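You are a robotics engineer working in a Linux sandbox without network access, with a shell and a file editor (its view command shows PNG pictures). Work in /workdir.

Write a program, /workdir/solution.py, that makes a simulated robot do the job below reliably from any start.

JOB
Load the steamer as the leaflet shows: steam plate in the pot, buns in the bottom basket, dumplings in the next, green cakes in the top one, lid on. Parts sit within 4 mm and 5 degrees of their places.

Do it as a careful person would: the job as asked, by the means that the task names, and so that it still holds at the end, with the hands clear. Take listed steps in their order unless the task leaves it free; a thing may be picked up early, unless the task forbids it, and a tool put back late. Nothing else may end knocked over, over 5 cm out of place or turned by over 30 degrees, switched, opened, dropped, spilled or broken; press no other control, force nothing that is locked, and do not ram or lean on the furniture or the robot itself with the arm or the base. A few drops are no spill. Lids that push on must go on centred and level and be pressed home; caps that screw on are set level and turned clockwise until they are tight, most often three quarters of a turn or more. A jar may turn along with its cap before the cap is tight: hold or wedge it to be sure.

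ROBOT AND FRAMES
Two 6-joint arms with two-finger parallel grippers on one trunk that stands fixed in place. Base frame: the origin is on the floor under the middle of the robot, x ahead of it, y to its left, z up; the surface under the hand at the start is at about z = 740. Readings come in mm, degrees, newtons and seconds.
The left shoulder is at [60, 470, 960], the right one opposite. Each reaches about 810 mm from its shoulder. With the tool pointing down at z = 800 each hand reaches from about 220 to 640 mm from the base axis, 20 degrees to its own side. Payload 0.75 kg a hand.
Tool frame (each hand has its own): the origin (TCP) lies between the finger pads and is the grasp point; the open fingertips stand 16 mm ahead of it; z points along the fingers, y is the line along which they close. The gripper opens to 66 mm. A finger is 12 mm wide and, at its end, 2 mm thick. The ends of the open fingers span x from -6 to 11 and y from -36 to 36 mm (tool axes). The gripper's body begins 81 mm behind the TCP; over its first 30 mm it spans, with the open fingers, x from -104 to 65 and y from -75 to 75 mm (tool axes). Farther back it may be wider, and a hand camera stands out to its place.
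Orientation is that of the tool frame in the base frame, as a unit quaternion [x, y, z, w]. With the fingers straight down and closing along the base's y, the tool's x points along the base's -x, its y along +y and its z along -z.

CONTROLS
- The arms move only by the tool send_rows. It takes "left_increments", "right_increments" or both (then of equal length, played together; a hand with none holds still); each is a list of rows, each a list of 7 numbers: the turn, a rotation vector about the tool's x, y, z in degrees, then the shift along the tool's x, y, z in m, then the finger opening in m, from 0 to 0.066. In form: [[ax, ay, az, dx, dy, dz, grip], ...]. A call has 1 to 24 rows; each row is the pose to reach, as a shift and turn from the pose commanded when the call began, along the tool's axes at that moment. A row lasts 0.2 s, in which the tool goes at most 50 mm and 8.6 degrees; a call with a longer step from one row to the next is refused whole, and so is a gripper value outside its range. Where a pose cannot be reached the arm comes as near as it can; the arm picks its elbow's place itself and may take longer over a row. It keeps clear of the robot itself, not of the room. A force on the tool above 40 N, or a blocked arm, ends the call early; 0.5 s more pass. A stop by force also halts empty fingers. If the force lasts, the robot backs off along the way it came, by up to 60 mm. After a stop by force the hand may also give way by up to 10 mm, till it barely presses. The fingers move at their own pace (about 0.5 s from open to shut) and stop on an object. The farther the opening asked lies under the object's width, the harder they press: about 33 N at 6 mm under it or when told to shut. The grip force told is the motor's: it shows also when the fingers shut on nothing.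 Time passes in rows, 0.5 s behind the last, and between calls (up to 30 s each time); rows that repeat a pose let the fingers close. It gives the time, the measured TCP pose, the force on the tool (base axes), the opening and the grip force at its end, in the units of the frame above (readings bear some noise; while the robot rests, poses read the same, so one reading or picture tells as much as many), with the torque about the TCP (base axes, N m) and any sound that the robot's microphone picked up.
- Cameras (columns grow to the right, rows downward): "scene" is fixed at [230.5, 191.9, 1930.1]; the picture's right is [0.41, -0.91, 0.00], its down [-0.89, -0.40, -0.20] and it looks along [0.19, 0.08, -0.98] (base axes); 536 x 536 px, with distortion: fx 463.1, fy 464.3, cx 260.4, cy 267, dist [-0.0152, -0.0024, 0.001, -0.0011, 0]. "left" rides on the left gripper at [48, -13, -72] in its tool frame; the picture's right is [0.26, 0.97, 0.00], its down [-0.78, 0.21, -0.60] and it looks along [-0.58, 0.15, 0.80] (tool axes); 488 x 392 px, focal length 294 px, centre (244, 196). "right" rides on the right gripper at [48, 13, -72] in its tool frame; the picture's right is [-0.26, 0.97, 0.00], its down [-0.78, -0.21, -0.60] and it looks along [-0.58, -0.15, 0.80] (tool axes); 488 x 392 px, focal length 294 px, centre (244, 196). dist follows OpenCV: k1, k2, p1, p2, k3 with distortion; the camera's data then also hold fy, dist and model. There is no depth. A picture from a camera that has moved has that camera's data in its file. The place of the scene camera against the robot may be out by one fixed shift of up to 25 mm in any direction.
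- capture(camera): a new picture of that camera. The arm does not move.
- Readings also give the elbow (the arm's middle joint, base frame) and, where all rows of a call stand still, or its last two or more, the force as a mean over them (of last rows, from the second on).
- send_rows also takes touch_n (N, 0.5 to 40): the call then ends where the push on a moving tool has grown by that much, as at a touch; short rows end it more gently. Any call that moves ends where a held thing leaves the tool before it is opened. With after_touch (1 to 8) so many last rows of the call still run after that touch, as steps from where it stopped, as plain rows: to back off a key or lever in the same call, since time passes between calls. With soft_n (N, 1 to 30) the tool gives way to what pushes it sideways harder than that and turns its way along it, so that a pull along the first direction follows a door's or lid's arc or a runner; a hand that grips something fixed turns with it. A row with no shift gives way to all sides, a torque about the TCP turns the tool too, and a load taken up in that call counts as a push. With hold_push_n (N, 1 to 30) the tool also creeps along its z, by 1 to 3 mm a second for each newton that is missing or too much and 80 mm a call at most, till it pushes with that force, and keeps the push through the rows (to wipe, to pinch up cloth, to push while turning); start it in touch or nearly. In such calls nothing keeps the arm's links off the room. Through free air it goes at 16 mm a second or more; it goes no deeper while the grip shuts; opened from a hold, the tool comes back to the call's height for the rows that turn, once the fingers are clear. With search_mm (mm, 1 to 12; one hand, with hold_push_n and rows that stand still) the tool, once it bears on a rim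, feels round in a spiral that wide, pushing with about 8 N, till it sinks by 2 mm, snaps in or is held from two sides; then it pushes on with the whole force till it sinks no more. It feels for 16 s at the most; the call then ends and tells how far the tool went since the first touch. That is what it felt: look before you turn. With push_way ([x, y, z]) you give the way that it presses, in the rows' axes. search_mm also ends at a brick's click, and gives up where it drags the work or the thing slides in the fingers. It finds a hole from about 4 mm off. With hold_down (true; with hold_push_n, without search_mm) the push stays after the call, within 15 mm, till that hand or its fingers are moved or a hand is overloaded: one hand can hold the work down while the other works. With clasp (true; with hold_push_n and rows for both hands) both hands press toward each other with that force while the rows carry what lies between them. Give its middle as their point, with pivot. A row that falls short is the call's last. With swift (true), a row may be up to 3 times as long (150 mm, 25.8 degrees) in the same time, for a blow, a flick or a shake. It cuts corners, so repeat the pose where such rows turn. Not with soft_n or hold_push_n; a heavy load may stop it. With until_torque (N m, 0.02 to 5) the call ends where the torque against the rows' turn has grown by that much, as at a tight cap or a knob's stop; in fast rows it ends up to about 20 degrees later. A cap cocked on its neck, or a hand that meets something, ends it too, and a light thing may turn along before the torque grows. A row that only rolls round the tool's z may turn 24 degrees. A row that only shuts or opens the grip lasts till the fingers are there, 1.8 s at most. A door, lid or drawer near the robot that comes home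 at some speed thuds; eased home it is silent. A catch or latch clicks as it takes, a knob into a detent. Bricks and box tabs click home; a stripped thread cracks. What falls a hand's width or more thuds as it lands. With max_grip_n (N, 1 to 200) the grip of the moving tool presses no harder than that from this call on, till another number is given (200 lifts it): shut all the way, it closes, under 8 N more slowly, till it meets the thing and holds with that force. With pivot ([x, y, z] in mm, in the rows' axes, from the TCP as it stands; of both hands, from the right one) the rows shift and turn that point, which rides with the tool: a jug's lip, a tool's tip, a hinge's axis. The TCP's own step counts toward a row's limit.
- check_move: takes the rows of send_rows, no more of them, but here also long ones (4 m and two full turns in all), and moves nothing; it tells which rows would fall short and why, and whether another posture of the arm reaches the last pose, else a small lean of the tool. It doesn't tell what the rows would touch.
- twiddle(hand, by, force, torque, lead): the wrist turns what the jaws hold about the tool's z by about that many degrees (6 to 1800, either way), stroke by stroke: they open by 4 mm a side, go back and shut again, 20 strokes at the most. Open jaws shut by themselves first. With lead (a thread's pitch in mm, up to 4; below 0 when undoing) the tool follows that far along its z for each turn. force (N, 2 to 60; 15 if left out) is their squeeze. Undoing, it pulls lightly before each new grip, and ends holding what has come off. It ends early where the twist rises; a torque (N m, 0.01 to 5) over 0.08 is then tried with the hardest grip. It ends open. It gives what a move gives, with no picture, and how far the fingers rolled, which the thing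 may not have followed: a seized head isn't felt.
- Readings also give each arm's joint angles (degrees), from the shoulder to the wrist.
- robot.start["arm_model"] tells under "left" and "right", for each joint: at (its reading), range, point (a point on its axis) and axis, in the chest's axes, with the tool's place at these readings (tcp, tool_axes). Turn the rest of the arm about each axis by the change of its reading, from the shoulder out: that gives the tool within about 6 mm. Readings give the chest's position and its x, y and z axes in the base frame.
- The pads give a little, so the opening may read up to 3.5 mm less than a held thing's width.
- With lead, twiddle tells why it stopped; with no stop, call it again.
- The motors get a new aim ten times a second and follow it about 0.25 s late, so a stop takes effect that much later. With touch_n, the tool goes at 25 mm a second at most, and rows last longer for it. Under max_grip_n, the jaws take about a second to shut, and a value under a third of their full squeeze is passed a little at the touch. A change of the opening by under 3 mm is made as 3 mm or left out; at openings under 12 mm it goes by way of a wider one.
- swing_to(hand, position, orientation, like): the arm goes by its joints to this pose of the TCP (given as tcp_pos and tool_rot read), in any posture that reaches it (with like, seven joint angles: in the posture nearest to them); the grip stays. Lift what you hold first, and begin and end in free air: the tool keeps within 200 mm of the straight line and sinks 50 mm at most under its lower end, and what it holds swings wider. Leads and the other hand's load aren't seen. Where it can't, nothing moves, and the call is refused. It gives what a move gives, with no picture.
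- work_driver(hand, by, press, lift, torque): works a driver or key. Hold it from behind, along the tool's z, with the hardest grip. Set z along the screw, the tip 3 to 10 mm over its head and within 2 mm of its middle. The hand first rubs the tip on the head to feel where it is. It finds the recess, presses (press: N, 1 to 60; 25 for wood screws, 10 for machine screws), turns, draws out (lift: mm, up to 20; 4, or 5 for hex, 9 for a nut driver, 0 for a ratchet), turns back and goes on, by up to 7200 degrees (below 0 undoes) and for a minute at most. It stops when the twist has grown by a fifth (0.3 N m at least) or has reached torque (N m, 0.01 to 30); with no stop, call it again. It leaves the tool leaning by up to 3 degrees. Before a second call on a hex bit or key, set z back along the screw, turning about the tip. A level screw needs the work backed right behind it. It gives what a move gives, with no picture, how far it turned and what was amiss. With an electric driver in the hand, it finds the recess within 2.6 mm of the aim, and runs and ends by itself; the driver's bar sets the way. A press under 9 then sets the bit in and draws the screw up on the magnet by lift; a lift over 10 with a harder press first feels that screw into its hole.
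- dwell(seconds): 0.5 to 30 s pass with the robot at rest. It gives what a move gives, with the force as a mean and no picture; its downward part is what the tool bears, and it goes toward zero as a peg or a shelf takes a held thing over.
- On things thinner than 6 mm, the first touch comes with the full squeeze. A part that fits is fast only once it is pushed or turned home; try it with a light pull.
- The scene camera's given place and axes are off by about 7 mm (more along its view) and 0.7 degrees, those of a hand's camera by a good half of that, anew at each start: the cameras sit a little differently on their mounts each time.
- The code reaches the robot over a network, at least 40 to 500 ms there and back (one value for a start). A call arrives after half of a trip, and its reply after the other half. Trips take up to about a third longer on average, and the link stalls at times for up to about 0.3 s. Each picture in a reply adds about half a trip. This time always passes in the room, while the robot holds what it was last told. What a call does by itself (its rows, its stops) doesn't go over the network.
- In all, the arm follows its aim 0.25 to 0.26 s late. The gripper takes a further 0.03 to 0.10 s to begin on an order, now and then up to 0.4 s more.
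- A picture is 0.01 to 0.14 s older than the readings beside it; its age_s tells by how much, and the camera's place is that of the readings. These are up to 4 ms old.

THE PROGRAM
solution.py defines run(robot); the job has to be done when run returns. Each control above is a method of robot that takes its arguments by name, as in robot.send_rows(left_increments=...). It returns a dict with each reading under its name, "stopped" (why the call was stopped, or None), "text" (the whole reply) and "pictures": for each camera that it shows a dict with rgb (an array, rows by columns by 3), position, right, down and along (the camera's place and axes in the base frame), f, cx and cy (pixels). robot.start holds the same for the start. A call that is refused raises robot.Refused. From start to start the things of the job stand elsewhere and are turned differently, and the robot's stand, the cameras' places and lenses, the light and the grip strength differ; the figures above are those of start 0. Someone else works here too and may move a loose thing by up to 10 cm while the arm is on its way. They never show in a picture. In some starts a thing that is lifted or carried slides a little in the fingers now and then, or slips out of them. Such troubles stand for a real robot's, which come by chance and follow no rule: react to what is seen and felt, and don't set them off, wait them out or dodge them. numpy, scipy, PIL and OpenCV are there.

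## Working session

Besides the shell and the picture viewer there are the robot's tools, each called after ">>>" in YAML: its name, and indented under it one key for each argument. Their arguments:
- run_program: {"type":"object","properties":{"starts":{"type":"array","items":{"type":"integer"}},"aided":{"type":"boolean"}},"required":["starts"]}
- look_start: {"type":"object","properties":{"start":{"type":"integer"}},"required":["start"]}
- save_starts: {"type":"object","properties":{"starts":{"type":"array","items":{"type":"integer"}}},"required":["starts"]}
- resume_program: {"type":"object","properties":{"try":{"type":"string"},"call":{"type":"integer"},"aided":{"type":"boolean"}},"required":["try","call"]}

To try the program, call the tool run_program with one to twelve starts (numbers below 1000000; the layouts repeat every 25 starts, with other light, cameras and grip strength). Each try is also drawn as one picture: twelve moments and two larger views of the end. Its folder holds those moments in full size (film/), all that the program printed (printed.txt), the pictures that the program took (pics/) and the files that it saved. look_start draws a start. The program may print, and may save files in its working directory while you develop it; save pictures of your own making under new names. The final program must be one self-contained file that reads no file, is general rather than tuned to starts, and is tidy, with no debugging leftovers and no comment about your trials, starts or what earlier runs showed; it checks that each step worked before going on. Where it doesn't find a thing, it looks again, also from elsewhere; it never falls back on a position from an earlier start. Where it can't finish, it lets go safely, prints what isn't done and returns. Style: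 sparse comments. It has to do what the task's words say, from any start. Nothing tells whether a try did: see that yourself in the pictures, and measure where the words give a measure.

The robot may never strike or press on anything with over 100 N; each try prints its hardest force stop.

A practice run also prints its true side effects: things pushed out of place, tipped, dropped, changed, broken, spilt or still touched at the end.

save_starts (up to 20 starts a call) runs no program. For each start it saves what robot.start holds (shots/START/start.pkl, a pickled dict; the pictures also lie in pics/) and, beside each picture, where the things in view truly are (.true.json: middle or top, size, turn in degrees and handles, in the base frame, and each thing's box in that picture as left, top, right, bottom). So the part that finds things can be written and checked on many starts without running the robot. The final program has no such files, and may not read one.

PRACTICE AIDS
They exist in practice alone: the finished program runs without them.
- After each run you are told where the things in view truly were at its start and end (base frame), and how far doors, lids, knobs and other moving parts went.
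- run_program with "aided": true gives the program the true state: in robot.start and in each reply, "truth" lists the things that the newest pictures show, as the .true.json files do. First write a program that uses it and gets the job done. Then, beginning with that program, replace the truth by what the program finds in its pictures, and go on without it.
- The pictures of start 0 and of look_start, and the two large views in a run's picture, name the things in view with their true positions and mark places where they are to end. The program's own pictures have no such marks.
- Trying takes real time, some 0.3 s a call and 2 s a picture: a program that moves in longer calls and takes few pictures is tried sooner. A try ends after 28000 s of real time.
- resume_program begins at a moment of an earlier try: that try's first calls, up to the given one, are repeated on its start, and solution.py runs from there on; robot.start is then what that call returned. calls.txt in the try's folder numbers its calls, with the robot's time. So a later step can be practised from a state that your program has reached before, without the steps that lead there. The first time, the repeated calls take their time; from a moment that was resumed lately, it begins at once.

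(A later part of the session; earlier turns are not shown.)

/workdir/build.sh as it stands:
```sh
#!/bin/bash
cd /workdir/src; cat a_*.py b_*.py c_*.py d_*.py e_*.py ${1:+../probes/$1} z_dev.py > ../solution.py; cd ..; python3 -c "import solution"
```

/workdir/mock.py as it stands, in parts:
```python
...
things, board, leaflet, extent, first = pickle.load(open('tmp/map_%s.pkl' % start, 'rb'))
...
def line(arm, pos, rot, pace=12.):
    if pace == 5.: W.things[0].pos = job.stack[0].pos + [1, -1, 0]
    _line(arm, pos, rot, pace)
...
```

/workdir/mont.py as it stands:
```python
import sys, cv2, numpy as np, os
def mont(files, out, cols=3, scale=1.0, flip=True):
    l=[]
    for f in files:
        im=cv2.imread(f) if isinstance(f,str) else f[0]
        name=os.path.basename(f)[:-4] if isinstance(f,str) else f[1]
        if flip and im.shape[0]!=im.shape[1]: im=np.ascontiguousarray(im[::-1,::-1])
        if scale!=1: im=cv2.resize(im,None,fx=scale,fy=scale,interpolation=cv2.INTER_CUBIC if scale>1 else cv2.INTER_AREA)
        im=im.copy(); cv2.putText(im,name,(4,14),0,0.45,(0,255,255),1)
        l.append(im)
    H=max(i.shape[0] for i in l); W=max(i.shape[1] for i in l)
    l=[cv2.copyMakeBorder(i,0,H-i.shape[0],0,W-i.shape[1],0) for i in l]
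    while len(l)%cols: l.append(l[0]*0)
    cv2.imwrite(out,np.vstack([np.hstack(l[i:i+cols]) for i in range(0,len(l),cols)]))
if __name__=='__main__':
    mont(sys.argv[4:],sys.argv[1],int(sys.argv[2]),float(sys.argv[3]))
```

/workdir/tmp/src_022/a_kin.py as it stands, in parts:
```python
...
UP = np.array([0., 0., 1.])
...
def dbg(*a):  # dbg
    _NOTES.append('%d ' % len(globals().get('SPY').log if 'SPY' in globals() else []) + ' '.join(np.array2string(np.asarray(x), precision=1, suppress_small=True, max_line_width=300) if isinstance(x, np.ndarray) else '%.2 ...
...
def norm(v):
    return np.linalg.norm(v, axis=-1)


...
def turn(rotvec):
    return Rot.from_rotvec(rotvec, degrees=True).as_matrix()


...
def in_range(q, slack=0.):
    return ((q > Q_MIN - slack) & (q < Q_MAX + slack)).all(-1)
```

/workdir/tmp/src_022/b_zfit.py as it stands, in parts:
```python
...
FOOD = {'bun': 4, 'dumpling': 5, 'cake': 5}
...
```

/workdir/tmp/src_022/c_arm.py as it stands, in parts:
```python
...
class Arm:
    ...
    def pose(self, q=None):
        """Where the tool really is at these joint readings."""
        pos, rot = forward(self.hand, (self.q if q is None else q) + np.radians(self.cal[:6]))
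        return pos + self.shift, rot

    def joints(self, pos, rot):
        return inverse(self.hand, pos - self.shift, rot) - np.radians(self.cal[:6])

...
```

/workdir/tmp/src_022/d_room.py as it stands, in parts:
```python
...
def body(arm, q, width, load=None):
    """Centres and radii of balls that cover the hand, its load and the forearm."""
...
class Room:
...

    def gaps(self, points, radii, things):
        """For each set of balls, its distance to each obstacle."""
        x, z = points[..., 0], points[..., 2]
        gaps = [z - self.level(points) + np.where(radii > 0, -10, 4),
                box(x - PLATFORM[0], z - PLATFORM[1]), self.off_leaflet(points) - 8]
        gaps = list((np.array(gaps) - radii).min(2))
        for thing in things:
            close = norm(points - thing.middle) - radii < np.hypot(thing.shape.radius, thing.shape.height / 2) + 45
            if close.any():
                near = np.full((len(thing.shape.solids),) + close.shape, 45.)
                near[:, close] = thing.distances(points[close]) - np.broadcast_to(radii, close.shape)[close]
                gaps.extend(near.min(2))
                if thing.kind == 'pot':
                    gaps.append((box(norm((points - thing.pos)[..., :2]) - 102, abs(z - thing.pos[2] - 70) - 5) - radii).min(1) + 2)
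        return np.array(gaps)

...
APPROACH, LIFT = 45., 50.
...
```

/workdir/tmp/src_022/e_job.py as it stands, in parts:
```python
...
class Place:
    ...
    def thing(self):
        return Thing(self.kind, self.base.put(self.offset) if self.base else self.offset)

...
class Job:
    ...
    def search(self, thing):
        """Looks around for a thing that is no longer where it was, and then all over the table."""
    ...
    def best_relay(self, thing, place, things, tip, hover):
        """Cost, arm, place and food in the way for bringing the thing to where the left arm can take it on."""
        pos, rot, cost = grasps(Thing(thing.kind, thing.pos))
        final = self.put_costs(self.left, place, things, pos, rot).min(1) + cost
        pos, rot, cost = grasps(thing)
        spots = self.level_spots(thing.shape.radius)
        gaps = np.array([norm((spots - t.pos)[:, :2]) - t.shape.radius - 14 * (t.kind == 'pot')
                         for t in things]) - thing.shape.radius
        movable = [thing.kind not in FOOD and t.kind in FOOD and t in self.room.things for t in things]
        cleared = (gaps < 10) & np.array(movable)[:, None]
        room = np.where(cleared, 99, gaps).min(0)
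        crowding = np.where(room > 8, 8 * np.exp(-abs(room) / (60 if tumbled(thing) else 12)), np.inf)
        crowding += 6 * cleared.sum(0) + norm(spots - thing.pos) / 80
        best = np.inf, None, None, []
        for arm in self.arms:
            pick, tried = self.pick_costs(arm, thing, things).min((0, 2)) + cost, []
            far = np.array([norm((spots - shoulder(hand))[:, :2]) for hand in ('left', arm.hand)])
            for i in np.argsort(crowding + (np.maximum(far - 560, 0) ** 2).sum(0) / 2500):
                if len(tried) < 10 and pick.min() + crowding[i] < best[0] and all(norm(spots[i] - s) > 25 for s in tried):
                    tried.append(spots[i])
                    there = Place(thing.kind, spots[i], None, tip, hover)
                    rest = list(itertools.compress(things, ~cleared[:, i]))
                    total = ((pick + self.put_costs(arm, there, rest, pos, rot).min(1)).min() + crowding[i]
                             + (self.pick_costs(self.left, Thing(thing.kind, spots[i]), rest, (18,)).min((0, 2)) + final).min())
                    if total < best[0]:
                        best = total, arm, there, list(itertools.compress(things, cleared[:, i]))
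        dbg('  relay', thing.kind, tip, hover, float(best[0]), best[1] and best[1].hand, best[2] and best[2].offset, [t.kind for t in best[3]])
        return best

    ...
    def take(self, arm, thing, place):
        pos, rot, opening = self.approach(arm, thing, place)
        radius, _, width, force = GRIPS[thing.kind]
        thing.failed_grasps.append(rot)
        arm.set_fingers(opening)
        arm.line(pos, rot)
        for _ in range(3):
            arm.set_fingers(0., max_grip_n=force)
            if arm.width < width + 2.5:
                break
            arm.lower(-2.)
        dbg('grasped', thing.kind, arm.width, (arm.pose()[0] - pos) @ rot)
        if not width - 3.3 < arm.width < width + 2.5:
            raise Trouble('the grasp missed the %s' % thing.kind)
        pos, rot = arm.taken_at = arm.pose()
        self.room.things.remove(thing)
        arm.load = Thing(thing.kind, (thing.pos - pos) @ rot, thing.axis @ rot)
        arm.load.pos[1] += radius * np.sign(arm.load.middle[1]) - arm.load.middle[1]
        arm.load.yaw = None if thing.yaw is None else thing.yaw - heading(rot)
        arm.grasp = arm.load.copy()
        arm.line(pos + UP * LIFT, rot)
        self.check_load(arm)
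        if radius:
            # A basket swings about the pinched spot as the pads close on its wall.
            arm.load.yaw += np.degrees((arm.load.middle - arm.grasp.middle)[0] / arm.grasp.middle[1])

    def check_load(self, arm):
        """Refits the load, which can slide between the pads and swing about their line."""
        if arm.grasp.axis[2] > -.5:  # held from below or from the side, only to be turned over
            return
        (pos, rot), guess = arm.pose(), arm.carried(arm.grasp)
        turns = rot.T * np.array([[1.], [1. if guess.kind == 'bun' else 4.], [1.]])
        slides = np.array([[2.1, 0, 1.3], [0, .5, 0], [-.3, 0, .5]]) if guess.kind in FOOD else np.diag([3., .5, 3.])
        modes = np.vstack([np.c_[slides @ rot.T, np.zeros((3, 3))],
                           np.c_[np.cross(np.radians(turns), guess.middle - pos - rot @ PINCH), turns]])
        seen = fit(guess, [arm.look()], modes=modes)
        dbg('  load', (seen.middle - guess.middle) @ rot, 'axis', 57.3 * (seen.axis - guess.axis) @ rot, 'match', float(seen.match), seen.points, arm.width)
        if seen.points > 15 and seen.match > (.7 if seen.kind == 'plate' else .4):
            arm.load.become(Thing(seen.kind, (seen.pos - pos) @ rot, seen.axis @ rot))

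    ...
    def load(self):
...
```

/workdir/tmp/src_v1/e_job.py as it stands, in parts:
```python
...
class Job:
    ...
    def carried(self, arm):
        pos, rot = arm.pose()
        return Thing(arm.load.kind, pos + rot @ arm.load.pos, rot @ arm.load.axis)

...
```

View /workdir/runs/022_start68/film.png

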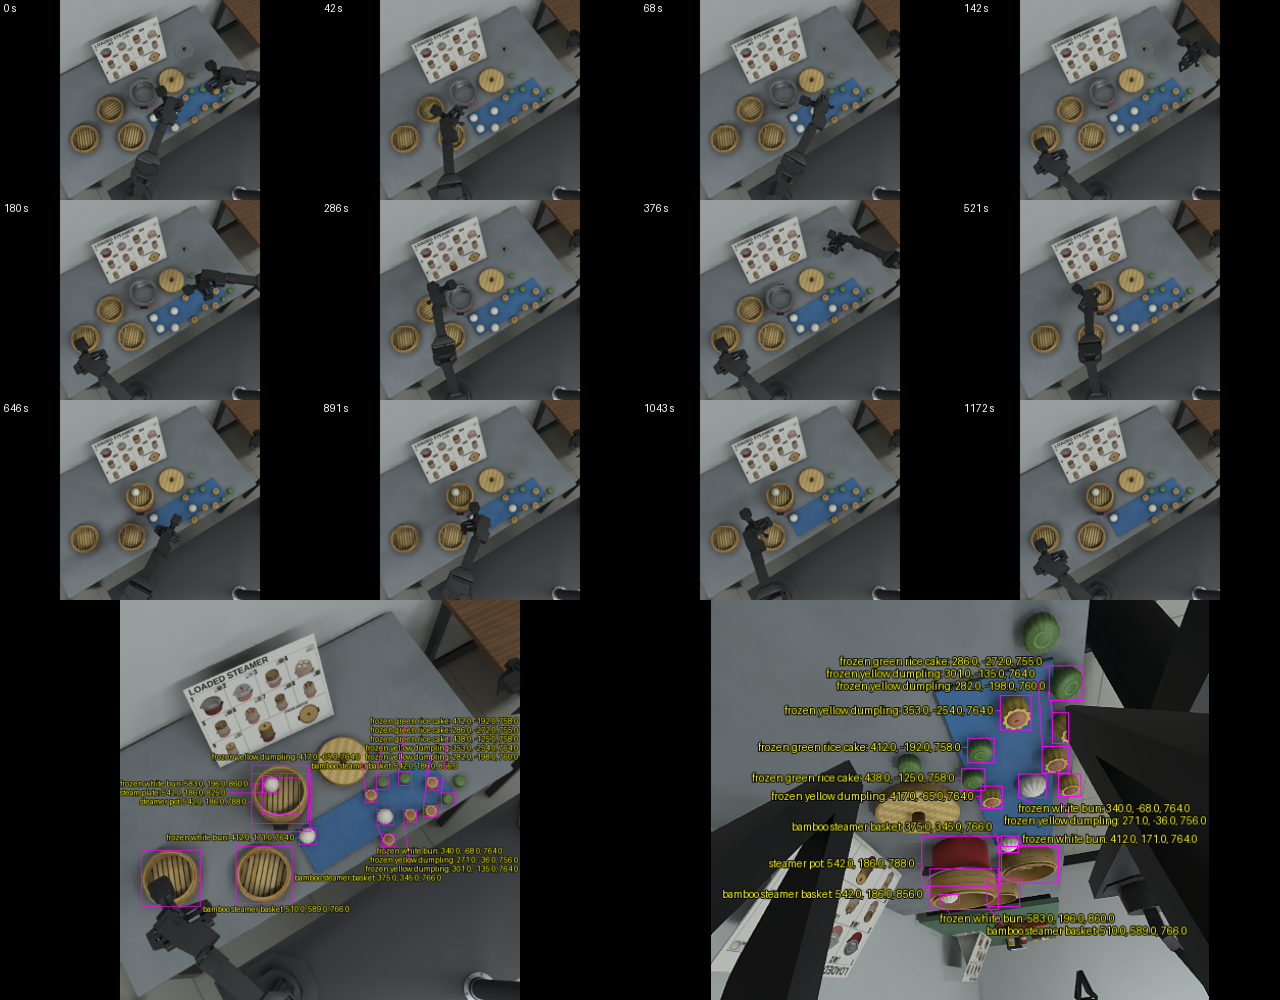

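```bash
cd /workdir; cat > tmp/m5.py <<'E'
import sys,glob,re; sys.path.insert(0,'/workdir')
from dev import *
P=[];M=[]
for run in sorted(glob.glob('runs/022_*')):
    log=pickle.load(open(run+'/log.pkl','rb')); txt=open(run+'/notes.txt').read()
    b=re.search(r'board \(array\(\[(.*?)\]\), array\(\[\[(.*?)\],\s*\[(.*?)\]\]\), array\(\[(.*?)\]\)',txt,re.S)
    c,r0,r1,h=[np.array(x.split(','),float) for x in b.groups()]; front=c[0]-abs(r0)@h
    print(run[-7:],c.round(),r0.round(2),h.round(),round(front),end=' | ')
    for m in re.finditer(r'(\d+) grasped (bun|dumpling|cake)',txt):
        i=int(m.group(1)); hand=[k for k in log[i-1][1] if 'incr' in k][0].split('_')[0]
        p0=np.array(log[i-1][2][hand+'_tcp_pos']); P.append(p0[0]-front); pts=[]
        j=i
        while j<len(log) and j<i+8:
            e=log[j]; j+=1
            if e[0]!='send_rows' or hand+'_increments' not in e[1]: continue
            rows=np.array(e[1][hand+'_increments'])
            if rows[0,6]>0: break
            prev=next(x[2] for x in log[j-2::-1] if hand+'_tcp_pos' in x[2])
            pts.append(np.array(prev[hand+'_tcp_pos'])+Rot.from_quat(prev[hand+'_tool_rot']).apply(rows[:,3:6]*1000))
        if pts:
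            pts=np.vstack(pts); hi=pts[pts[:,2]>p0[2]+65]
            if len(hi): M.append((hi[:,0].min()-front,hi[:,0].min()-p0[0],hi[np.argmin(hi[:,0]),2]-p0[2]))
print(); print(np.histogram(P,[-60,-20,0,20,40,60,100,150,600])); M=np.array(M)
print(np.histogram(M[:,0],[-200,-20,0,20,40,60,100,150,600])); print(np.histogram(M[:,1],[-200,-100,-60,-30,-10,10,600])); print(M[M[:,1]<-25].round())
E
python3 tmp/m5.py; python3 - <<'E'
import sys; sys.path.insert(0,'/workdir')
from dev import *
log=pickle.load(open('runs/022_start68/log.pkl','rb'))
for i in (233,234): print([l for l in log[i][2]['text'].split('\n') if 'heard' in l or 'stopped' in l or 'left_tcp_pos' in l or 'left_tool_rot' in l])
E
```

```text
start60 [407. -39.] [ 0.03 -1.  ] [256.  76.] 324 | start61 [380.  54.] [ 1.   -0.04] [ 76. 256.] 295 | start62 [311.  41.] [ 0.02 -1.  ] [255.  75.] 230 | start63 [420.  59.] [ 1.   -0.02] [ 75. 256.] 339 | start64 [321.   3.] [ 1.   -0.01] [ 75. 254.] 244 | start65 [364. 100.] [ 0. -1.] [255.  75.] 290 | start66 [381. -95.] [ 1.   -0.01] [ 76. 255.] 304 | start67 [ 376. -100.] [ 0. -1.] [255.  75.] 302 | start68 [375. -43.] [ 1.   -0.01] [ 75. 255.] 298 | start69 [314.  -3.] [ 0.01 -1.  ] [254.  75.] 237 | start70 [315. -63.] [ 0.03 -1.  ] [255.  76.] 231 | start71 [316.  -3.] [ 0. -1.] [254.  75.] 242 | 
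(array([ 0,  8, 13, 43, 44, 30, 59, 54]), array([-60, -20,   0,  20,  40,  60, 100, 150, 600]))
(array([ 0,  2,  6, 31, 41, 44, 49, 17]), array([-200,  -20,    0,   20,   40,   60,  100,  150,  600]))
(array([  5,   4,   7,   2, 127,  43]), array([-200, -100,  -60,  -30,  -10,   10,  600]))
[[  84.  -46.  135.]
 [ 143.  -65.  281.]
 [  65.  -48.  131.]
 [  45. -175.   70.]
 [  99. -221.   71.]
 [  98. -128.   66.]
 [ 147.  -80.  225.]
 [  74.  -35.   68.]
 [  38.  -72.   68.]
 [  24. -155.   68.]
 [  64.  -48.  134.]
 [ 147.  -57.   78.]
 [  98.  -84.  236.]
 [ 243.  -25.  279.]
 [  77. -248.   67.]
 [ 146.  -51.  139.]
 [  41. -167.   65.]
 [  55.  -47.   65.]
 [  55. -153.   66.]]
['left_tcp_pos: [293.3, 87.2, 771.9]', 'left_tool_rot: [0.831, 0.542, -0.092, 0.085]']
['left_tcp_pos: [292.7, 86.0, 821.8]', 'left_tool_rot: [0.831, 0.542, -0.095, 0.085]', 'heard: thud', 'stopped in row 9 (left hand): the held thing left the tool; the commanded pose is now the measured one']
```

```bash
cd /workdir; python3 - <<'E'
def edit(p,*pairs):
    s=open(p).read()
    for a,b in pairs:
        assert s.count(a)==1,(s.count(a),a); s=s.replace(a,b)
    open(p,'w').write(s)
edit('src/d_room.py',("""    def gaps(self, points, radii, things):
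""","""    def exposure(self, points):
        \"\"\"Nearness to the table's front edge, along which the board lies.\"\"\"
        front = TABLE_FRONT if self.board is None else self.board[0][0] - self.board[2].min()
        return np.exp((front - points[..., 0]) / 35)

    def gaps(self, points, radii, things):
"""))
s=open('src/d_room.py').read().replace("TABLE_FRONT if","PLATFORM[0] if"); open('src/d_room.py','w').write(s)
edit('src/e_job.py',("""        arm.line(pos + UP * LIFT, rot)
        self.check_load(arm)
""","""        for way in self.way_up(arm):
            arm.line(pos + way, rot)
        self.check_load(arm)
"""),("""    def check_load(self, arm):
""","""    def way_up(self, arm):
        \"\"\"The legs of the lift. Food is kept low until it is away from the table's edge.\"\"\"
        (pos, rot), middle = arm.pose(), arm.carried(arm.load).middle
        options = [(2 * LIFT * self.room.exposure(middle), [UP * LIFT])]
        for low, far, angle in itertools.product((14, 26, 38), (25, 50, 75), (0, 20, -20, 40, -40, 60, -60)):
            way = turn(UP * angle) @ [far, 0, 0]
            risk = low * self.room.exposure(middle) + LIFT * self.room.exposure(middle + way) + far / 4
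            options.append((risk, [UP * low, way + UP * low, way + UP * LIFT]))
        for _, legs in sorted(options, key=lambda option: option[0]):
            if len(legs) == 1 or arm.load.kind not in FOOD:
                return [UP * LIFT]
            path = arm.joints(pos + np.vstack([np.linspace(a, b, 9)[1:] for a, b in zip(legs, legs[1:])]), rot)
            if in_range(path).all() and self.room.gaps(*body(arm, path, arm.width, arm.load), self.room.things).min() > 7:
                dbg('  inward', legs[1], float(self.room.exposure(middle)))
                return legs

    def check_load(self, arm):
"""),("""        crowding += 6 * cleared.sum(0) + norm(spots - thing.pos) / 80
""","""        crowding += 6 * cleared.sum(0) + norm(spots - thing.pos) / 80 + 10 * (thing.kind in FOOD) * self.room.exposure(spots)
"""))
E
(timeout 500 python3 mock.py 1 2>&1 | tail -4 | cut -c1-200; grep -h 'inward' tmp/mock_1.txt | cut -c3- | tr '\n' ';') & (timeout 500 python3 mock.py 18 2>&1 | tail -4 | cut -c1-200;  grep -h 'inward' tmp/mock_18.txt | cut -c3- | tr '\n' ';'); wait
```

```text
18 left [] calls 678 transfers 28 worst puts [9.25, 9.34, 10.0] 191s
  inward [19.2 16.1 14. ] 0.37;  inward [75.  0. 14.] 1.16;  inward [25.  0. 14.] 0.29;  inward [75.  0. 14.] 2.08;  inward [47.  17.1 14. ] 0.85;  inward [70.5 25.7 14. ] 1.43;  inward [25.  0. 14.] 0.19;  inward [75.  0. 14.] 1.29;  inward [50.  0. 14.] 0.55;1 left [] calls 643 transfers 27 worst puts [10.19, 11.11, 18.57] 210s
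  inward [25.  0. 14.] 0.33;  inward [70.5 25.7 14. ] 1.57;  inward [19.2 16.1 14. ] 0.70;  inward [ 70.5 -25.7  14. ] 1.67;  inward [19.2 16.1 14. ] 0.22;  inward [25.  0. 14.] 0.15;  inward [47.  17.1 14. ] 1.37;  inward [25.  0. 14.] 0.15;
```

```bash
cd /workdir; python3 - <<'E'
p='src/e_job.py'; s=open(p).read()
a=s.index("    def way_up(self, arm):"); b=s.index("    def check_load(self, arm):")
s=s[:a]+'''    def way_up(self, arm):
        """The legs of the lift. Food is kept low until it is away from the table's edge."""
        (pos, rot), middle, exposure = arm.pose(), arm.carried(arm.load).middle, self.room.exposure
        least, best = 2 * LIFT * exposure(middle) * (arm.load.kind in FOOD), [UP * LIFT]
        for low, far, angle in itertools.product((14, 26, 38), (25, 50, 75), (0, 20, -20, 40, -40, 60, -60)):
            way = turn(UP * angle) @ [far, 0, 0]
            risk = low * exposure(middle) + LIFT * exposure(middle + way) + far / 4
            if risk < least:
                legs = [UP * low, way + UP * low, way + UP * LIFT]
                path = arm.joints(pos + np.vstack([np.linspace(a, b, 9)[1:] for a, b in zip(legs, legs[1:])]), rot)
                if in_range(path).all() and self.room.gaps(*body(arm, path, arm.width, arm.load), self.room.things).min() > 7:
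                    least, best = risk, legs
        dbg('  inward', best[-2], float(exposure(middle))) if len(best) > 1 else None
        return best

'''+s[b:]
open(p,'w').write(s)
E
grep -v '   follow\|   route\|  lean\|  lies\|  put' runs/022_start70/notes.txt | grep -B9 -A3 'grasp missed' | cut -c1-125; for s in 60 61 62 63 64 65 66 67 69 70 71; do echo -n "$s: transfers $(grep -c TRANSFER runs/022_start$s/notes.txt) searches $(grep -c SEARCH runs/022_start$s/notes.txt) worst put $(grep '  put' runs/022_start$s/notes.txt | awk '{print $3}' | sort -n | tail -1) lies "; grep '  lies' runs/022_start$s/notes.txt | tr -d '[]' | awk '{if($1!=c[$3]){c[$3]=$1; m[$3]=0}; d=sqrt($4*$4+$5*$5); if(d>m[$3])m[$3]=d} END{for(k in m) printf "%s %.1f ",k,m[k]; print ""}'; done
```

```text
504   plan left cake grasp 8 yaw 260.00 cost 3.91 7.49
504 TRANSFER left cake [ 250.9 -182.7  750.3] [530.5  91.8 933.7] 0.00
504   plan left cake grasp 8 yaw 260.00 cost 3.91 7.49
507   refit cake [ 252.3 -182.5  760.5] [1.1 0.4 0.1] tilt 5.09 match 0.79 88
507   refit cake [ 340.4 -226.9  759.4] [ 1.2 -1.  -0. ] tilt 2.13 match 0.68 88
507   plan left cake grasp 9 yaw 250.00 cost 3.80 8.56
509   refit cake [ 251.1 -184.2  759.7] [-1.1 -1.6 -0.8] tilt 1.08 match 0.75 176
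509   refit cake [ 339.9 -226.8  759.2] [-0.5  0.1 -0.2] tilt 1.82 match 0.65 85
512 grasped cake 0.00 [-0.7 -0.4  0.3]
512 failed: the grasp missed the cake
522 examined [ 248.4 -180.2  763. ] 88.73 0.21 184
522 SEARCH cake [ 251.1 -184.   749.6]
526 found [ 272.4 -242.   760. ] 0.98 0.86 176
60: transfers 34 searches 3 worst put 22.24 lies cake 1.9 bun 2.1 dumpling 2.4 
61: transfers 27 searches 1 worst put 12.69 lies cake 2.5 bun 1.3 dumpling 2.1 
62: transfers 25 searches 1 worst put 15.42 lies cake 1.8 bun 1.7 dumpling 1.9 
63: transfers 24 searches 0 worst put 13.20 lies cake 2.2 bun 0.9 dumpling 1.7 
64: transfers 29 searches 0 worst put 13.81 lies cake 1.7 bun 1.6 dumpling 2.4 
65: transfers 33 searches 1 worst put 18.93 lies cake 1.5 bun 1.9 dumpling 1.9 
66: transfers 33 searches 2 worst put 15.61 lies cake 1.4 bun 1.9 dumpling 2.5 
67: transfers 39 searches 4 worst put 17.42 lies cake 2.2 bun 2.4 dumpling 2.2 
69: transfers 28 searches 2 worst put 16.14 lies cake 1.4 bun 2.2 dumpling 1.6 
70: transfers 30 searches 1 worst put 16.17 lies cake 1.1 bun 1.9 dumpling 1.8 
71: transfers 29 searches 1 worst put 13.92 lies cake 1.6 bun 1.9 dumpling 2.6 
```

```bash
cd /workdir; ./build.sh; cp -r src tmp/src_023; timeout 500 python3 mock.py 1 2>&1 | tail -4 | cut -c1-200; grep -h 'inward' tmp/mock_1.txt | cut -c3- | tr '\n' ';'
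```

```text
1 left [] calls 643 transfers 27 worst puts [10.19, 11.11, 18.57] 189s
  inward [25.  0. 14.] 0.33;  inward [70.5 25.7 14. ] 1.57;  inward [19.2 16.1 14. ] 0.70;  inward [ 70.5 -25.7  14. ] 1.67;  inward [19.2 16.1 14. ] 0.22;  inward [25.  0. 14.] 0.15;  inward [47.  17.1 14. ] 1.37;  inward [25.  0. 14.] 0.15;
```

>>> run_program:
  starts: [72,73,74,75,76,77,78,79,80,81,82,83]
  aided: false

```text
start 72: the program ran to its end; ended at 2308 s after 997 calls; force stops 0; side effects: none; picture: runs/023_start72/film.png
truly, at the start (base frame, mm): steamer pot middle [515.0, 150.0, 788.0], turned -30.0 degrees; steam plate middle [656.0, -244.0, 751.0], turned -178.0 degrees; bamboo steamer basket middle [542.0, 363.0, 766.0], turned -88.0 degrees; frozen white bun middle [284.0, 171.0, 764.0], turned -90.0 degrees; frozen white bun middle [362.0, 171.0, 764.0], turned -53.0 degrees; frozen white bun middle [284.0, 92.0, 764.0], turned -16.0 degrees; frozen white bun middle [362.0, 92.0, 764.0], turned 21.0 degrees; bamboo steamer basket middle [429.0, 609.0, 766.0], turned -35.0 degrees; frozen yellow dumpling middle [284.0, 21.0, 764.0], turned -90.0 degrees; frozen yellow dumpling middle [362.0, 21.0, 764.0], turned -53.0 degrees; frozen yellow dumpling middle [300.0, -31.0, 764.0], turned -91.0 degrees; frozen yellow dumpling middle [362.0, -50.0, 764.0], turned 21.0 degrees; frozen yellow dumpling middle [284.0, -121.0, 764.0], turned 58.0 degrees; bamboo steamer basket middle [325.0, 345.0, 766.0], turned -40.0 degrees; frozen green rice cake middle [409.0, -185.0, 755.0], turned -82.0 degrees; frozen green rice cake middle [329.0, -355.0, 750.0], turned 170.0 degrees
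truly, at the end (base frame, mm): steamer pot middle [515.0, 150.0, 788.0], turned -30.0 degrees; bamboo steamer basket middle [515.0, 149.0, 856.0], turned -31.0 degrees; bamboo steamer basket middle [515.0, 150.0, 946.0], turned -31.0 degrees; bamboo steamer basket middle [513.0, 150.0, 901.0], turned -31.0 degrees; bamboo steamer lid middle [516.0, 148.0, 988.0], turned -91.0 degrees
trying again: the dumpling slipped out of the fingers
trying again: the cake slipped out of the fingers
trying again: the lid slipped out of the fingers
the steamer is loaded
calls 998 real 3260 cpu 330

start 73: the program ran to its end; ended at 2482 s after 1083 calls; force stops 0; side effects: none; picture: runs/023_start73/film.png
truly, at the start (base frame, mm): steamer pot middle [615.0, 249.0, 788.0], turned -26.0 degrees; steam plate middle [584.0, -143.0, 751.0], turned -88.0 degrees; bamboo steamer basket middle [641.0, 494.0, 766.0], turned -93.0 degrees; frozen white bun middle [384.0, 271.0, 764.0], turned -90.0 degrees; frozen white bun middle [462.0, 271.0, 764.0], turned -53.0 degrees; frozen white bun middle [384.0, 192.0, 764.0], turned -16.0 degrees; frozen white bun middle [462.0, 192.0, 764.0], turned 21.0 degrees; bamboo steamer basket middle [640.0, 727.0, 766.0], turned 175.0 degrees; frozen yellow dumpling middle [384.0, 121.0, 764.0], turned -90.0 degrees; frozen yellow dumpling middle [453.0, 100.0, 764.0], turned 88.0 degrees; frozen yellow dumpling middle [384.0, 50.0, 764.0], turned -16.0 degrees; frozen yellow dumpling middle [487.0, 19.0, 764.0], turned 99.0 degrees; frozen yellow dumpling middle [384.0, -21.0, 764.0], turned 58.0 degrees; bamboo steamer basket middle [425.0, 445.0, 766.0], turned -40.0 degrees; frozen green rice cake middle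 [416.0, -258.0, 750.0], turned 94.0 degrees; frozen green rice cake middle [474.0, -56.0, 758.0], turned 174.0 degrees
truly, at the end (base frame, mm): steamer pot middle [591.0, 286.0, 788.0], turned -26.0 degrees; bamboo steamer basket middle [590.0, 287.0, 856.0], turned 152.0 degrees; bamboo steamer basket middle [591.0, 287.0, 946.0], turned 155.0 degrees; bamboo steamer basket middle [592.0, 287.0, 901.0], turned -26.0 degrees; bamboo steamer lid middle [592.0, 286.0, 988.0], turned -83.0 degrees
trying again: the dumpling had been moved
trying again: the plate slipped out of the fingers
trying again: the bun slipped out of the fingers
the steamer is loaded
calls 1084 real 3374 cpu 341

start 74: the program ran to its end; ended at 2120 s after 849 calls; force stops 0; side effects: none; picture: runs/023_start74/film.png
truly, at the start (base frame, mm): steamer pot middle [565.0, 200.0, 788.0], turned -30.0 degrees; steam plate middle [652.0, -216.0, 751.0], turned -42.0 degrees; bamboo steamer basket middle [570.0, 405.0, 766.0], turned -90.0 degrees; frozen white bun middle [334.0, 221.0, 764.0], turned -90.0 degrees; frozen white bun middle [412.0, 221.0, 764.0], turned -53.0 degrees; frozen white bun middle [288.0, 133.0, 762.0], turned 25.0 degrees; frozen white bun middle [412.0, 142.0, 764.0], turned 21.0 degrees; bamboo steamer basket middle [557.0, 685.0, 766.0], turned 68.0 degrees; frozen yellow dumpling middle [286.0, 57.0, 761.0], turned -72.0 degrees; frozen yellow dumpling middle [466.0, 24.0, 762.0], turned 90.0 degrees; frozen yellow dumpling middle [359.0, 4.0, 764.0], turned 179.0 degrees; frozen yellow dumpling middle [405.0, -50.0, 764.0], turned 14.0 degrees; frozen yellow dumpling middle [334.0, -71.0, 764.0], turned 58.0 degrees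; bamboo steamer basket middle [375.0, 395.0, 766.0], turned -40.0 degrees; frozen green rice cake middle [505.0, -227.0, 750.0], turned -146.0 degrees; frozen green rice cake middle [361.0, -348.0, 750.0], turned 12.0 degrees
truly, at the end (base frame, mm): steamer pot middle [565.0, 200.0, 788.0], turned -30.0 degrees; bamboo steamer basket middle [565.0, 199.0, 856.0], turned -30.0 degrees; bamboo steamer basket middle [566.0, 199.0, 946.0], turned -30.0 degrees; bamboo steamer basket middle [565.0, 200.0, 901.0], turned -31.0 degrees; bamboo steamer lid middle [566.0, 199.0, 988.0], turned -91.0 degrees
trying again: the plate cannot be put down as it is held
the steamer is loaded
calls 850 real 3263 cpu 376

start 75: the program ran to its end; ended at 2102 s after 846 calls; force stops 0; side effects: none; picture: runs/023_start75/film.png
truly, at the start (base frame, mm): steamer pot middle [565.0, 300.0, 788.0], turned -30.0 degrees; steam plate middle [681.0, -119.0, 751.0], turned 92.0 degrees; bamboo steamer basket middle [581.0, 515.0, 766.0], turned -94.0 degrees; frozen white bun middle [319.0, 315.0, 764.0], turned -166.0 degrees; frozen white bun middle [412.0, 321.0, 764.0], turned -53.0 degrees; frozen white bun middle [334.0, 242.0, 764.0], turned -16.0 degrees; frozen white bun middle [412.0, 242.0, 764.0], turned 21.0 degrees; bamboo steamer basket middle [479.0, 775.0, 766.0], turned -164.0 degrees; frozen yellow dumpling middle [501.0, -67.0, 756.0], turned -134.0 degrees; frozen yellow dumpling middle [432.0, 113.0, 764.0], turned -155.0 degrees; frozen yellow dumpling middle [346.0, 110.0, 764.0], turned 79.0 degrees; frozen yellow dumpling middle [378.0, -213.0, 756.0], turned -37.0 degrees; frozen yellow dumpling middle [393.0, 8.0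, 764.0], turned -125.0 degrees; bamboo steamer basket middle [375.0, 495.0, 766.0], turned -40.0 degrees; frozen green rice cake middle [283.0, 108.0, 755.0], turned -98.0 degrees; frozen green rice cake middle [303.0, -42.0, 758.0], turned -26.0 degrees
truly, at the end (base frame, mm): steamer pot middle [565.0, 300.0, 788.0], turned -30.0 degrees; bamboo steamer basket middle [565.0, 300.0, 856.0], turned -31.0 degrees; bamboo steamer basket middle [563.0, 301.0, 946.0], turned 148.0 degrees; bamboo steamer basket middle [563.0, 301.0, 901.0], turned -32.0 degrees; bamboo steamer lid middle [563.0, 300.0, 988.0], turned -65.0 degrees
trying again: the dumpling slipped out of the fingers
trying again: the basket does not keep still
the steamer is loaded
calls 847 real 3180 cpu 317

start 76: the program ran to its end; ended at 2397 s after 1044 calls; force stops 0; side effects: none; picture: runs/023_start76/film.png
truly, at the start (base frame, mm): steamer pot middle [515.0, 200.0, 788.0], turned -30.0 degrees; steam plate middle [567.0, -215.0, 751.0], turned 94.0 degrees; bamboo steamer basket middle [553.0, 427.0, 766.0], turned -89.0 degrees; frozen white bun middle [233.0, 223.0, 761.0], turned -155.0 degrees; frozen white bun middle [362.0, 221.0, 764.0], turned -53.0 degrees; frozen white bun middle [261.0, 121.0, 764.0], turned 85.0 degrees; frozen white bun middle [362.0, 142.0, 764.0], turned 21.0 degrees; bamboo steamer basket middle [412.0, 643.0, 766.0], turned -86.0 degrees; frozen yellow dumpling middle [456.0, -273.0, 756.0], turned 10.0 degrees; frozen yellow dumpling middle [362.0, 71.0, 764.0], turned -53.0 degrees; frozen yellow dumpling middle [230.0, 49.0, 756.0], turned 113.0 degrees; frozen yellow dumpling middle [287.0, 1.0, 764.0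], turned -175.0 degrees; frozen yellow dumpling middle [299.0, -136.0, 764.0], turned 118.0 degrees; bamboo steamer basket middle [325.0, 395.0, 766.0], turned -40.0 degrees; frozen green rice cake middle [362.0, -71.0, 758.0], turned -90.0 degrees; frozen green rice cake middle [237.0, -134.0, 755.0], turned -13.0 degrees
truly, at the end (base frame, mm): steamer pot middle [515.0, 200.0, 788.0], turned -30.0 degrees; bamboo steamer basket middle [515.0, 199.0, 856.0], turned -30.0 degrees; bamboo steamer basket middle [513.0, 201.0, 946.0], turned 153.0 degrees; bamboo steamer basket middle [514.0, 201.0, 901.0], turned -29.0 degrees; bamboo steamer lid middle [514.0, 199.0, 988.0], turned -66.0 degrees
trying again: the plate slipped out of the fingers
trying again: the bun had been moved
trying again: the bun slipped out of the fingers
trying again: the cake slipped out of the fingers
trying again: the cake slipped out of the fingers
trying again: the lid slipped out of the fingers
the steamer is loaded
calls 1045 real 3480 cpu 382

start 77: the program ran to its end; ended at 1933 s after 892 calls; force stops 0; side effects: none; picture: runs/023_start77/film.png
truly, at the start (base frame, mm): steamer pot middle [565.0, 300.0, 788.0], turned -30.0 degrees; steam plate middle [599.0, -88.0, 751.0], turned -170.0 degrees; bamboo steamer basket middle [619.0, 540.0, 766.0], turned -88.0 degrees; frozen white bun middle [328.0, 328.0, 764.0], turned -91.0 degrees; frozen white bun middle [406.0, 326.0, 764.0], turned -54.0 degrees; frozen white bun middle [327.0, 249.0, 764.0], turned -17.0 degrees; frozen white bun middle [405.0, 247.0, 764.0], turned 20.0 degrees; bamboo steamer basket middle [591.0, 777.0, 766.0], turned 146.0 degrees; frozen yellow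 dumpling middle [344.0, -10.0, 764.0], turned 92.0 degrees; frozen yellow dumpling middle [403.0, 176.0, 764.0], turned -54.0 degrees; frozen yellow dumpling middle [304.0, 105.0, 764.0], turned -58.0 degrees; frozen yellow dumpling middle [477.0, -37.0, 756.0], turned -46.0 degrees; frozen yellow dumpling middle [333.0, -266.0, 756.0], turned -73.0 degrees; bamboo steamer basket middle [384.0, 501.0, 766.0], turned -36.0 degrees; frozen green rice cake middle [352.0, -74.0, 758.0], turned -135.0 degrees; frozen green rice cake middle [420.0, -114.0, 758.0], turned -93.0 degrees
truly, at the end (base frame, mm): steamer pot middle [565.0, 300.0, 788.0], turned -30.0 degrees; bamboo steamer basket middle [567.0, 301.0, 856.0], turned -30.0 degrees; bamboo steamer basket middle [566.0, 299.0, 946.0], turned 149.0 degrees; bamboo steamer basket middle [565.0, 300.0, 901.0], turned -30.0 degrees; bamboo steamer lid middle [565.0, 299.0, 988.0], turned -64.0 degrees
trying again: the basket had been moved
trying again: the cake slipped out of the fingers
trying again: the cake slipped out of the fingers
the steamer is loaded
calls 893 real 3037 cpu 327

start 78: the program ran to its end; ended at 3269 s after 1305 calls; force stops 0; side effects: none; picture: runs/023_start78/film.png
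truly, at the start (base frame, mm): steamer pot middle [615.0, 150.0, 788.0], turned -30.0 degrees; steam plate middle [608.0, -253.0, 751.0], turned 174.0 degrees; bamboo steamer basket middle [656.0, 379.0, 766.0], turned 174.0 degrees; frozen white bun middle [366.0, 165.0, 764.0], turned -89.0 degrees; frozen white bun middle [444.0, 166.0, 764.0], turned -52.0 degrees; frozen white bun middle [367.0, 86.0, 764.0], turned -15.0 degrees; frozen white bun middle [445.0, 87.0, 764.0], turned 22.0 degrees; bamboo steamer basket middle [468.0, 607.0, 766.0], turned 2.0 degrees; frozen yellow dumpling middle [369.0, 15.0, 764.0], turned -89.0 degrees; frozen yellow dumpling middle [447.0, 16.0, 764.0], turned -52.0 degrees; frozen yellow dumpling middle [382.0, -42.0, 764.0], turned -75.0 degrees; frozen yellow dumpling middle [447.0, -87.0, 764.0], turned -4.0 degrees; frozen yellow dumpling middle [363.0, -284.0, 764.0], turned 4.0 degrees; bamboo steamer basket middle [425.0, 345.0, 766.0], turned -40.0 degrees; frozen green rice cake middle [427.0, -392.0, 750.0], turned 50.0 degrees; frozen green rice cake middle [464.0, -247.0, 758.0], turned 27.0 degrees
truly, at the end (base frame, mm): steamer pot middle [581.0, 169.0, 788.0], turned -30.0 degrees; bamboo steamer basket middle [580.0, 167.0, 856.0], turned 148.0 degrees; bamboo steamer basket middle [579.0, 168.0, 946.0], turned -31.0 degrees; bamboo steamer basket middle [581.0, 168.0, 901.0], turned -31.0 degrees; bamboo steamer lid middle [581.0, 168.0, 988.0], turned -19.0 degrees
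trying again: the dumpling slipped out of the fingers
trying again: the dumpling slipped out of the fingers
trying again: the cake slipped out of the fingers
the steamer is loaded
calls 1306 real 4228 cpu 417

start 79: the program ran to its end; ended at 1930 s after 864 calls; force stops 0; side effects: none; picture: runs/023_start79/film.png
truly, at the start (base frame, mm): steamer pot middle [565.0, 200.0, 788.0], turned -30.0 degrees; steam plate middle [635.0, -263.0, 751.0], turned -104.0 degrees; bamboo steamer basket middle [595.0, 433.0, 766.0], turned -87.0 degrees; frozen white bun middle [334.0, 221.0, 764.0], turned -90.0 degrees; frozen white bun middle [412.0, 221.0, 764.0], turned -53.0 degrees; frozen white bun middle [334.0, 142.0, 764.0], turned -16.0 degrees; frozen white bun middle [412.0, 142.0, 764.0], turned 21.0 degrees; bamboo steamer basket middle [575.0, 667.0, 766.0], turned -128.0 degrees; frozen yellow dumpling middle [318.0, 76.0, 764.0], turned -20.0 degrees; frozen yellow dumpling middle [412.0, 71.0, 764.0], turned -53.0 degrees; frozen yellow dumpling middle [349.0, -33.0, 764.0], turned 110.0 degrees; frozen yellow dumpling middle [412.0, 0.0, 764.0], turned 21.0 degrees; frozen yellow dumpling middle [344.0, -105.0, 764.0], turned -160.0 degrees; bamboo steamer basket middle [375.0, 395.0, 766.0], turned -40.0 degrees; frozen green rice cake middle [421.0, -80.0, 758.0], turned 74.0 degrees; frozen green rice cake middle [342.0, -183.0, 758.0], turned -40.0 degrees
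truly, at the end (base frame, mm): steamer pot middle [565.0, 200.0, 788.0], turned -30.0 degrees; bamboo steamer basket middle [566.0, 200.0, 856.0], turned -30.0 degrees; bamboo steamer basket middle [564.0, 201.0, 946.0], turned 150.0 degrees; bamboo steamer basket middle [564.0, 200.0, 901.0], turned -32.0 degrees; bamboo steamer lid middle [564.0, 200.0, 988.0], turned -50.0 degrees
trying again: the cake had been moved
the steamer is loaded
calls 865 real 2999 cpu 333

start 80: the program ran to its end; ended at 2163 s after 914 calls; force stops 0; side effects: none; picture: runs/023_start80/film.png
truly, at the start (base frame, mm): steamer pot middle [615.0, 200.0, 788.0], turned -30.0 degrees; steam plate middle [712.0, -212.0, 751.0], turned -68.0 degrees; bamboo steamer basket middle [637.0, 411.0, 766.0], turned -88.0 degrees; frozen white bun middle [384.0, 221.0, 764.0], turned -90.0 degrees; frozen white bun middle [462.0, 221.0, 764.0], turned -53.0 degrees; frozen white bun middle [384.0, 142.0, 764.0], turned -16.0 degrees; frozen white bun middle [462.0, 142.0, 764.0], turned 21.0 degrees; bamboo steamer basket middle [563.0, 672.0, 766.0], turned 82.0 degrees; frozen yellow dumpling middle [384.0, 71.0, 764.0], turned -90.0 degrees; frozen yellow dumpling middle [552.0, -195.0, 756.0], turned 132.0 degrees; frozen yellow dumpling middle [384.0, 0.0, 764.0], turned -16.0 degrees; frozen yellow dumpling middle [583.0, -131.0, 756.0], turned -3.0 degrees; frozen yellow dumpling middle [497.0, -346.0, 756.0], turned 19.0 degrees; bamboo steamer basket middle [425.0, 395.0, 766.0], turned -40.0 degrees; frozen green rice cake middle [549.0, -263.0, 750.0], turned 176.0 degrees; frozen green rice cake middle [384.0, -142.0, 758.0], turned -53.0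 degrees
truly, at the end (base frame, mm): steamer pot middle [590.0, 234.0, 788.0], turned -33.0 degrees; bamboo steamer basket middle [589.0, 234.0, 856.0], turned -32.0 degrees; bamboo steamer basket middle [589.0, 235.0, 946.0], turned -32.0 degrees; bamboo steamer basket middle [590.0, 235.0, 901.0], turned -33.0 degrees; bamboo steamer lid middle [590.0, 235.0, 988.0], turned -119.0 degrees
the steamer is loaded
calls 915 real 2975 cpu 253

start 81: the program ran to its end; ended at 2132 s after 853 calls; force stops 0; side effects: none; picture: runs/023_start81/film.png
truly, at the start (base frame, mm): steamer pot middle [565.0, 150.0, 788.0], turned -30.0 degrees; steam plate middle [660.0, -238.0, 751.0], turned -164.0 degrees; bamboo steamer basket middle [570.0, 355.0, 766.0], turned -90.0 degrees; frozen white bun middle [328.0, 171.0, 764.0], turned -89.0 degrees; frozen white bun middle [406.0, 172.0, 764.0], turned -52.0 degrees; frozen white bun middle [281.0, 58.0, 761.0], turned 94.0 degrees; frozen white bun middle [407.0, 93.0, 764.0], turned 22.0 degrees; bamboo steamer basket middle [553.0, 541.0, 766.0], turned -48.0 degrees; frozen yellow dumpling middle [339.0, -177.0, 764.0], turned -53.0 degrees; frozen yellow dumpling middle [409.0, 22.0, 764.0], turned -52.0 degrees; frozen yellow dumpling middle [354.0, -49.0, 764.0], turned -92.0 degrees; frozen yellow dumpling middle [280.0, -244.0, 756.0], turned -83.0 degrees; frozen yellow dumpling middle [341.0, -341.0, 756.0], turned -76.0 degrees; bamboo steamer basket middle [375.0, 345.0, 766.0], turned -40.0 degrees; frozen green rice cake middle [411.0, -120.0, 758.0], turned -89.0 degrees; frozen green rice cake middle [282.0, -35.0, 755.0], turned 14.0 degrees
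truly, at the end (base frame, mm): steamer pot middle [536.0, 184.0, 788.0], turned -30.0 degrees; bamboo steamer basket middle [538.0, 184.0, 856.0], turned -29.0 degrees; bamboo steamer basket middle [536.0, 184.0, 946.0], turned -29.0 degrees; bamboo steamer basket middle [537.0, 185.0, 901.0], turned -30.0 degrees; bamboo steamer lid middle [537.0, 184.0, 988.0], turned -65.0 degrees
trying again: the bun had been moved
the steamer is loaded
calls 854 real 3158 cpu 301

start 82: the program ran to its end; ended at 1722 s after 759 calls; force stops 0; side effects: none; picture: runs/023_start82/film.png
truly, at the start (base frame, mm): steamer pot middle [515.0, 250.0, 788.0], turned -30.0 degrees; steam plate middle [637.0, -194.0, 751.0], turned -106.0 degrees; bamboo steamer basket middle [556.0, 499.0, 766.0], turned -88.0 degrees; frozen white bun middle [274.0, 268.0, 764.0], turned -8.0 degrees; frozen white bun middle [362.0, 271.0, 764.0], turned -53.0 degrees; frozen white bun middle [237.0, 186.0, 762.0], turned -48.0 degrees; frozen white bun middle [362.0, 192.0, 764.0], turned 21.0 degrees; bamboo steamer basket middle [421.0, 727.0, 766.0], turned 31.0 degrees; frozen yellow dumpling middle [284.0, 121.0, 764.0], turned -90.0 degrees; frozen yellow dumpling middle [362.0, 121.0, 764.0], turned -53.0 degrees; frozen yellow dumpling middle [284.0, 50.0, 764.0], turned -16.0 degrees; frozen yellow dumpling middle [396.0, 40.0, 764.0], turned 110.0 degrees; frozen yellow dumpling middle [284.0, -21.0, 764.0], turned 58.0 degrees; bamboo steamer basket middle [334.0, 465.0, 766.0], turned -40.0 degrees; frozen green rice cake middle [370.0, -50.0, 758.0], turned 160.0 degrees; frozen green rice cake middle [284.0, -92.0, 758.0], turned -53.0 degrees
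truly, at the end (base frame, mm): steamer pot middle [515.0, 250.0, 788.0], turned -30.0 degrees; bamboo steamer basket middle [516.0, 251.0, 856.0], turned -31.0 degrees; bamboo steamer basket middle [515.0, 250.0, 946.0], turned -30.0 degrees; bamboo steamer basket middle [516.0, 250.0, 901.0], turned -31.0 degrees; bamboo steamer lid middle [516.0, 250.0, 988.0], turned -96.0 degrees
the steamer is loaded
calls 760 real 2807 cpu 317

start 83: the program ran to its end; ended at 2216 s after 983 calls; force stops 0; side effects: none; picture: runs/023_start83/film.png
truly, at the start (base frame, mm): steamer pot middle [615.0, 250.0, 788.0], turned -30.0 degrees; steam plate middle [620.0, -140.0, 751.0], turned -90.0 degrees; bamboo steamer basket middle [637.0, 478.0, 766.0], turned -89.0 degrees; frozen white bun middle [366.0, 266.0, 764.0], turned -79.0 degrees; frozen white bun middle [462.0, 271.0, 764.0], turned -53.0 degrees; frozen white bun middle [361.0, 187.0, 764.0], turned 71.0 degrees; frozen white bun middle [462.0, 192.0, 764.0], turned 21.0 degrees; bamboo steamer basket middle [559.0, 706.0, 766.0], turned -129.0 degrees; frozen yellow dumpling middle [384.0, 121.0, 764.0], turned -90.0 degrees; frozen yellow dumpling middle [462.0, 121.0, 764.0], turned -53.0 degrees; frozen yellow dumpling middle [361.0, 11.0, 764.0], turned -146.0 degrees; frozen yellow dumpling middle [449.0, -12.0, 764.0], turned -164.0 degrees; frozen yellow dumpling middle [394.0, -302.0, 756.0], turned 154.0 degrees; bamboo steamer basket middle [425.0, 445.0, 766.0], turned -40.0 degrees; frozen green rice cake middle [458.0, -75.0, 758.0], turned 167.0 degrees; frozen green rice cake middle [340.0, -150.0, 756.0], turned -115.0 degrees
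truly, at the end (base frame, mm): steamer pot middle [593.0, 284.0, 788.0], turned -31.0 degrees; bamboo steamer basket middle [592.0, 286.0, 856.0], turned -31.0 degrees; bamboo steamer basket middle [593.0, 285.0, 946.0], turned 150.0 degrees; bamboo steamer basket middle [592.0, 284.0, 901.0], turned -30.0 degrees; bamboo steamer lid middle [594.0, 284.0, 988.0], turned -75.0 degrees
trying again: the plate slipped out of the fingers
trying again: the plate slipped out of the fingers
trying again: the bun slipped out of the fingers
trying again: the cake slipped out of the fingers
the steamer is loaded
calls 984 real 3194 cpu 334
```

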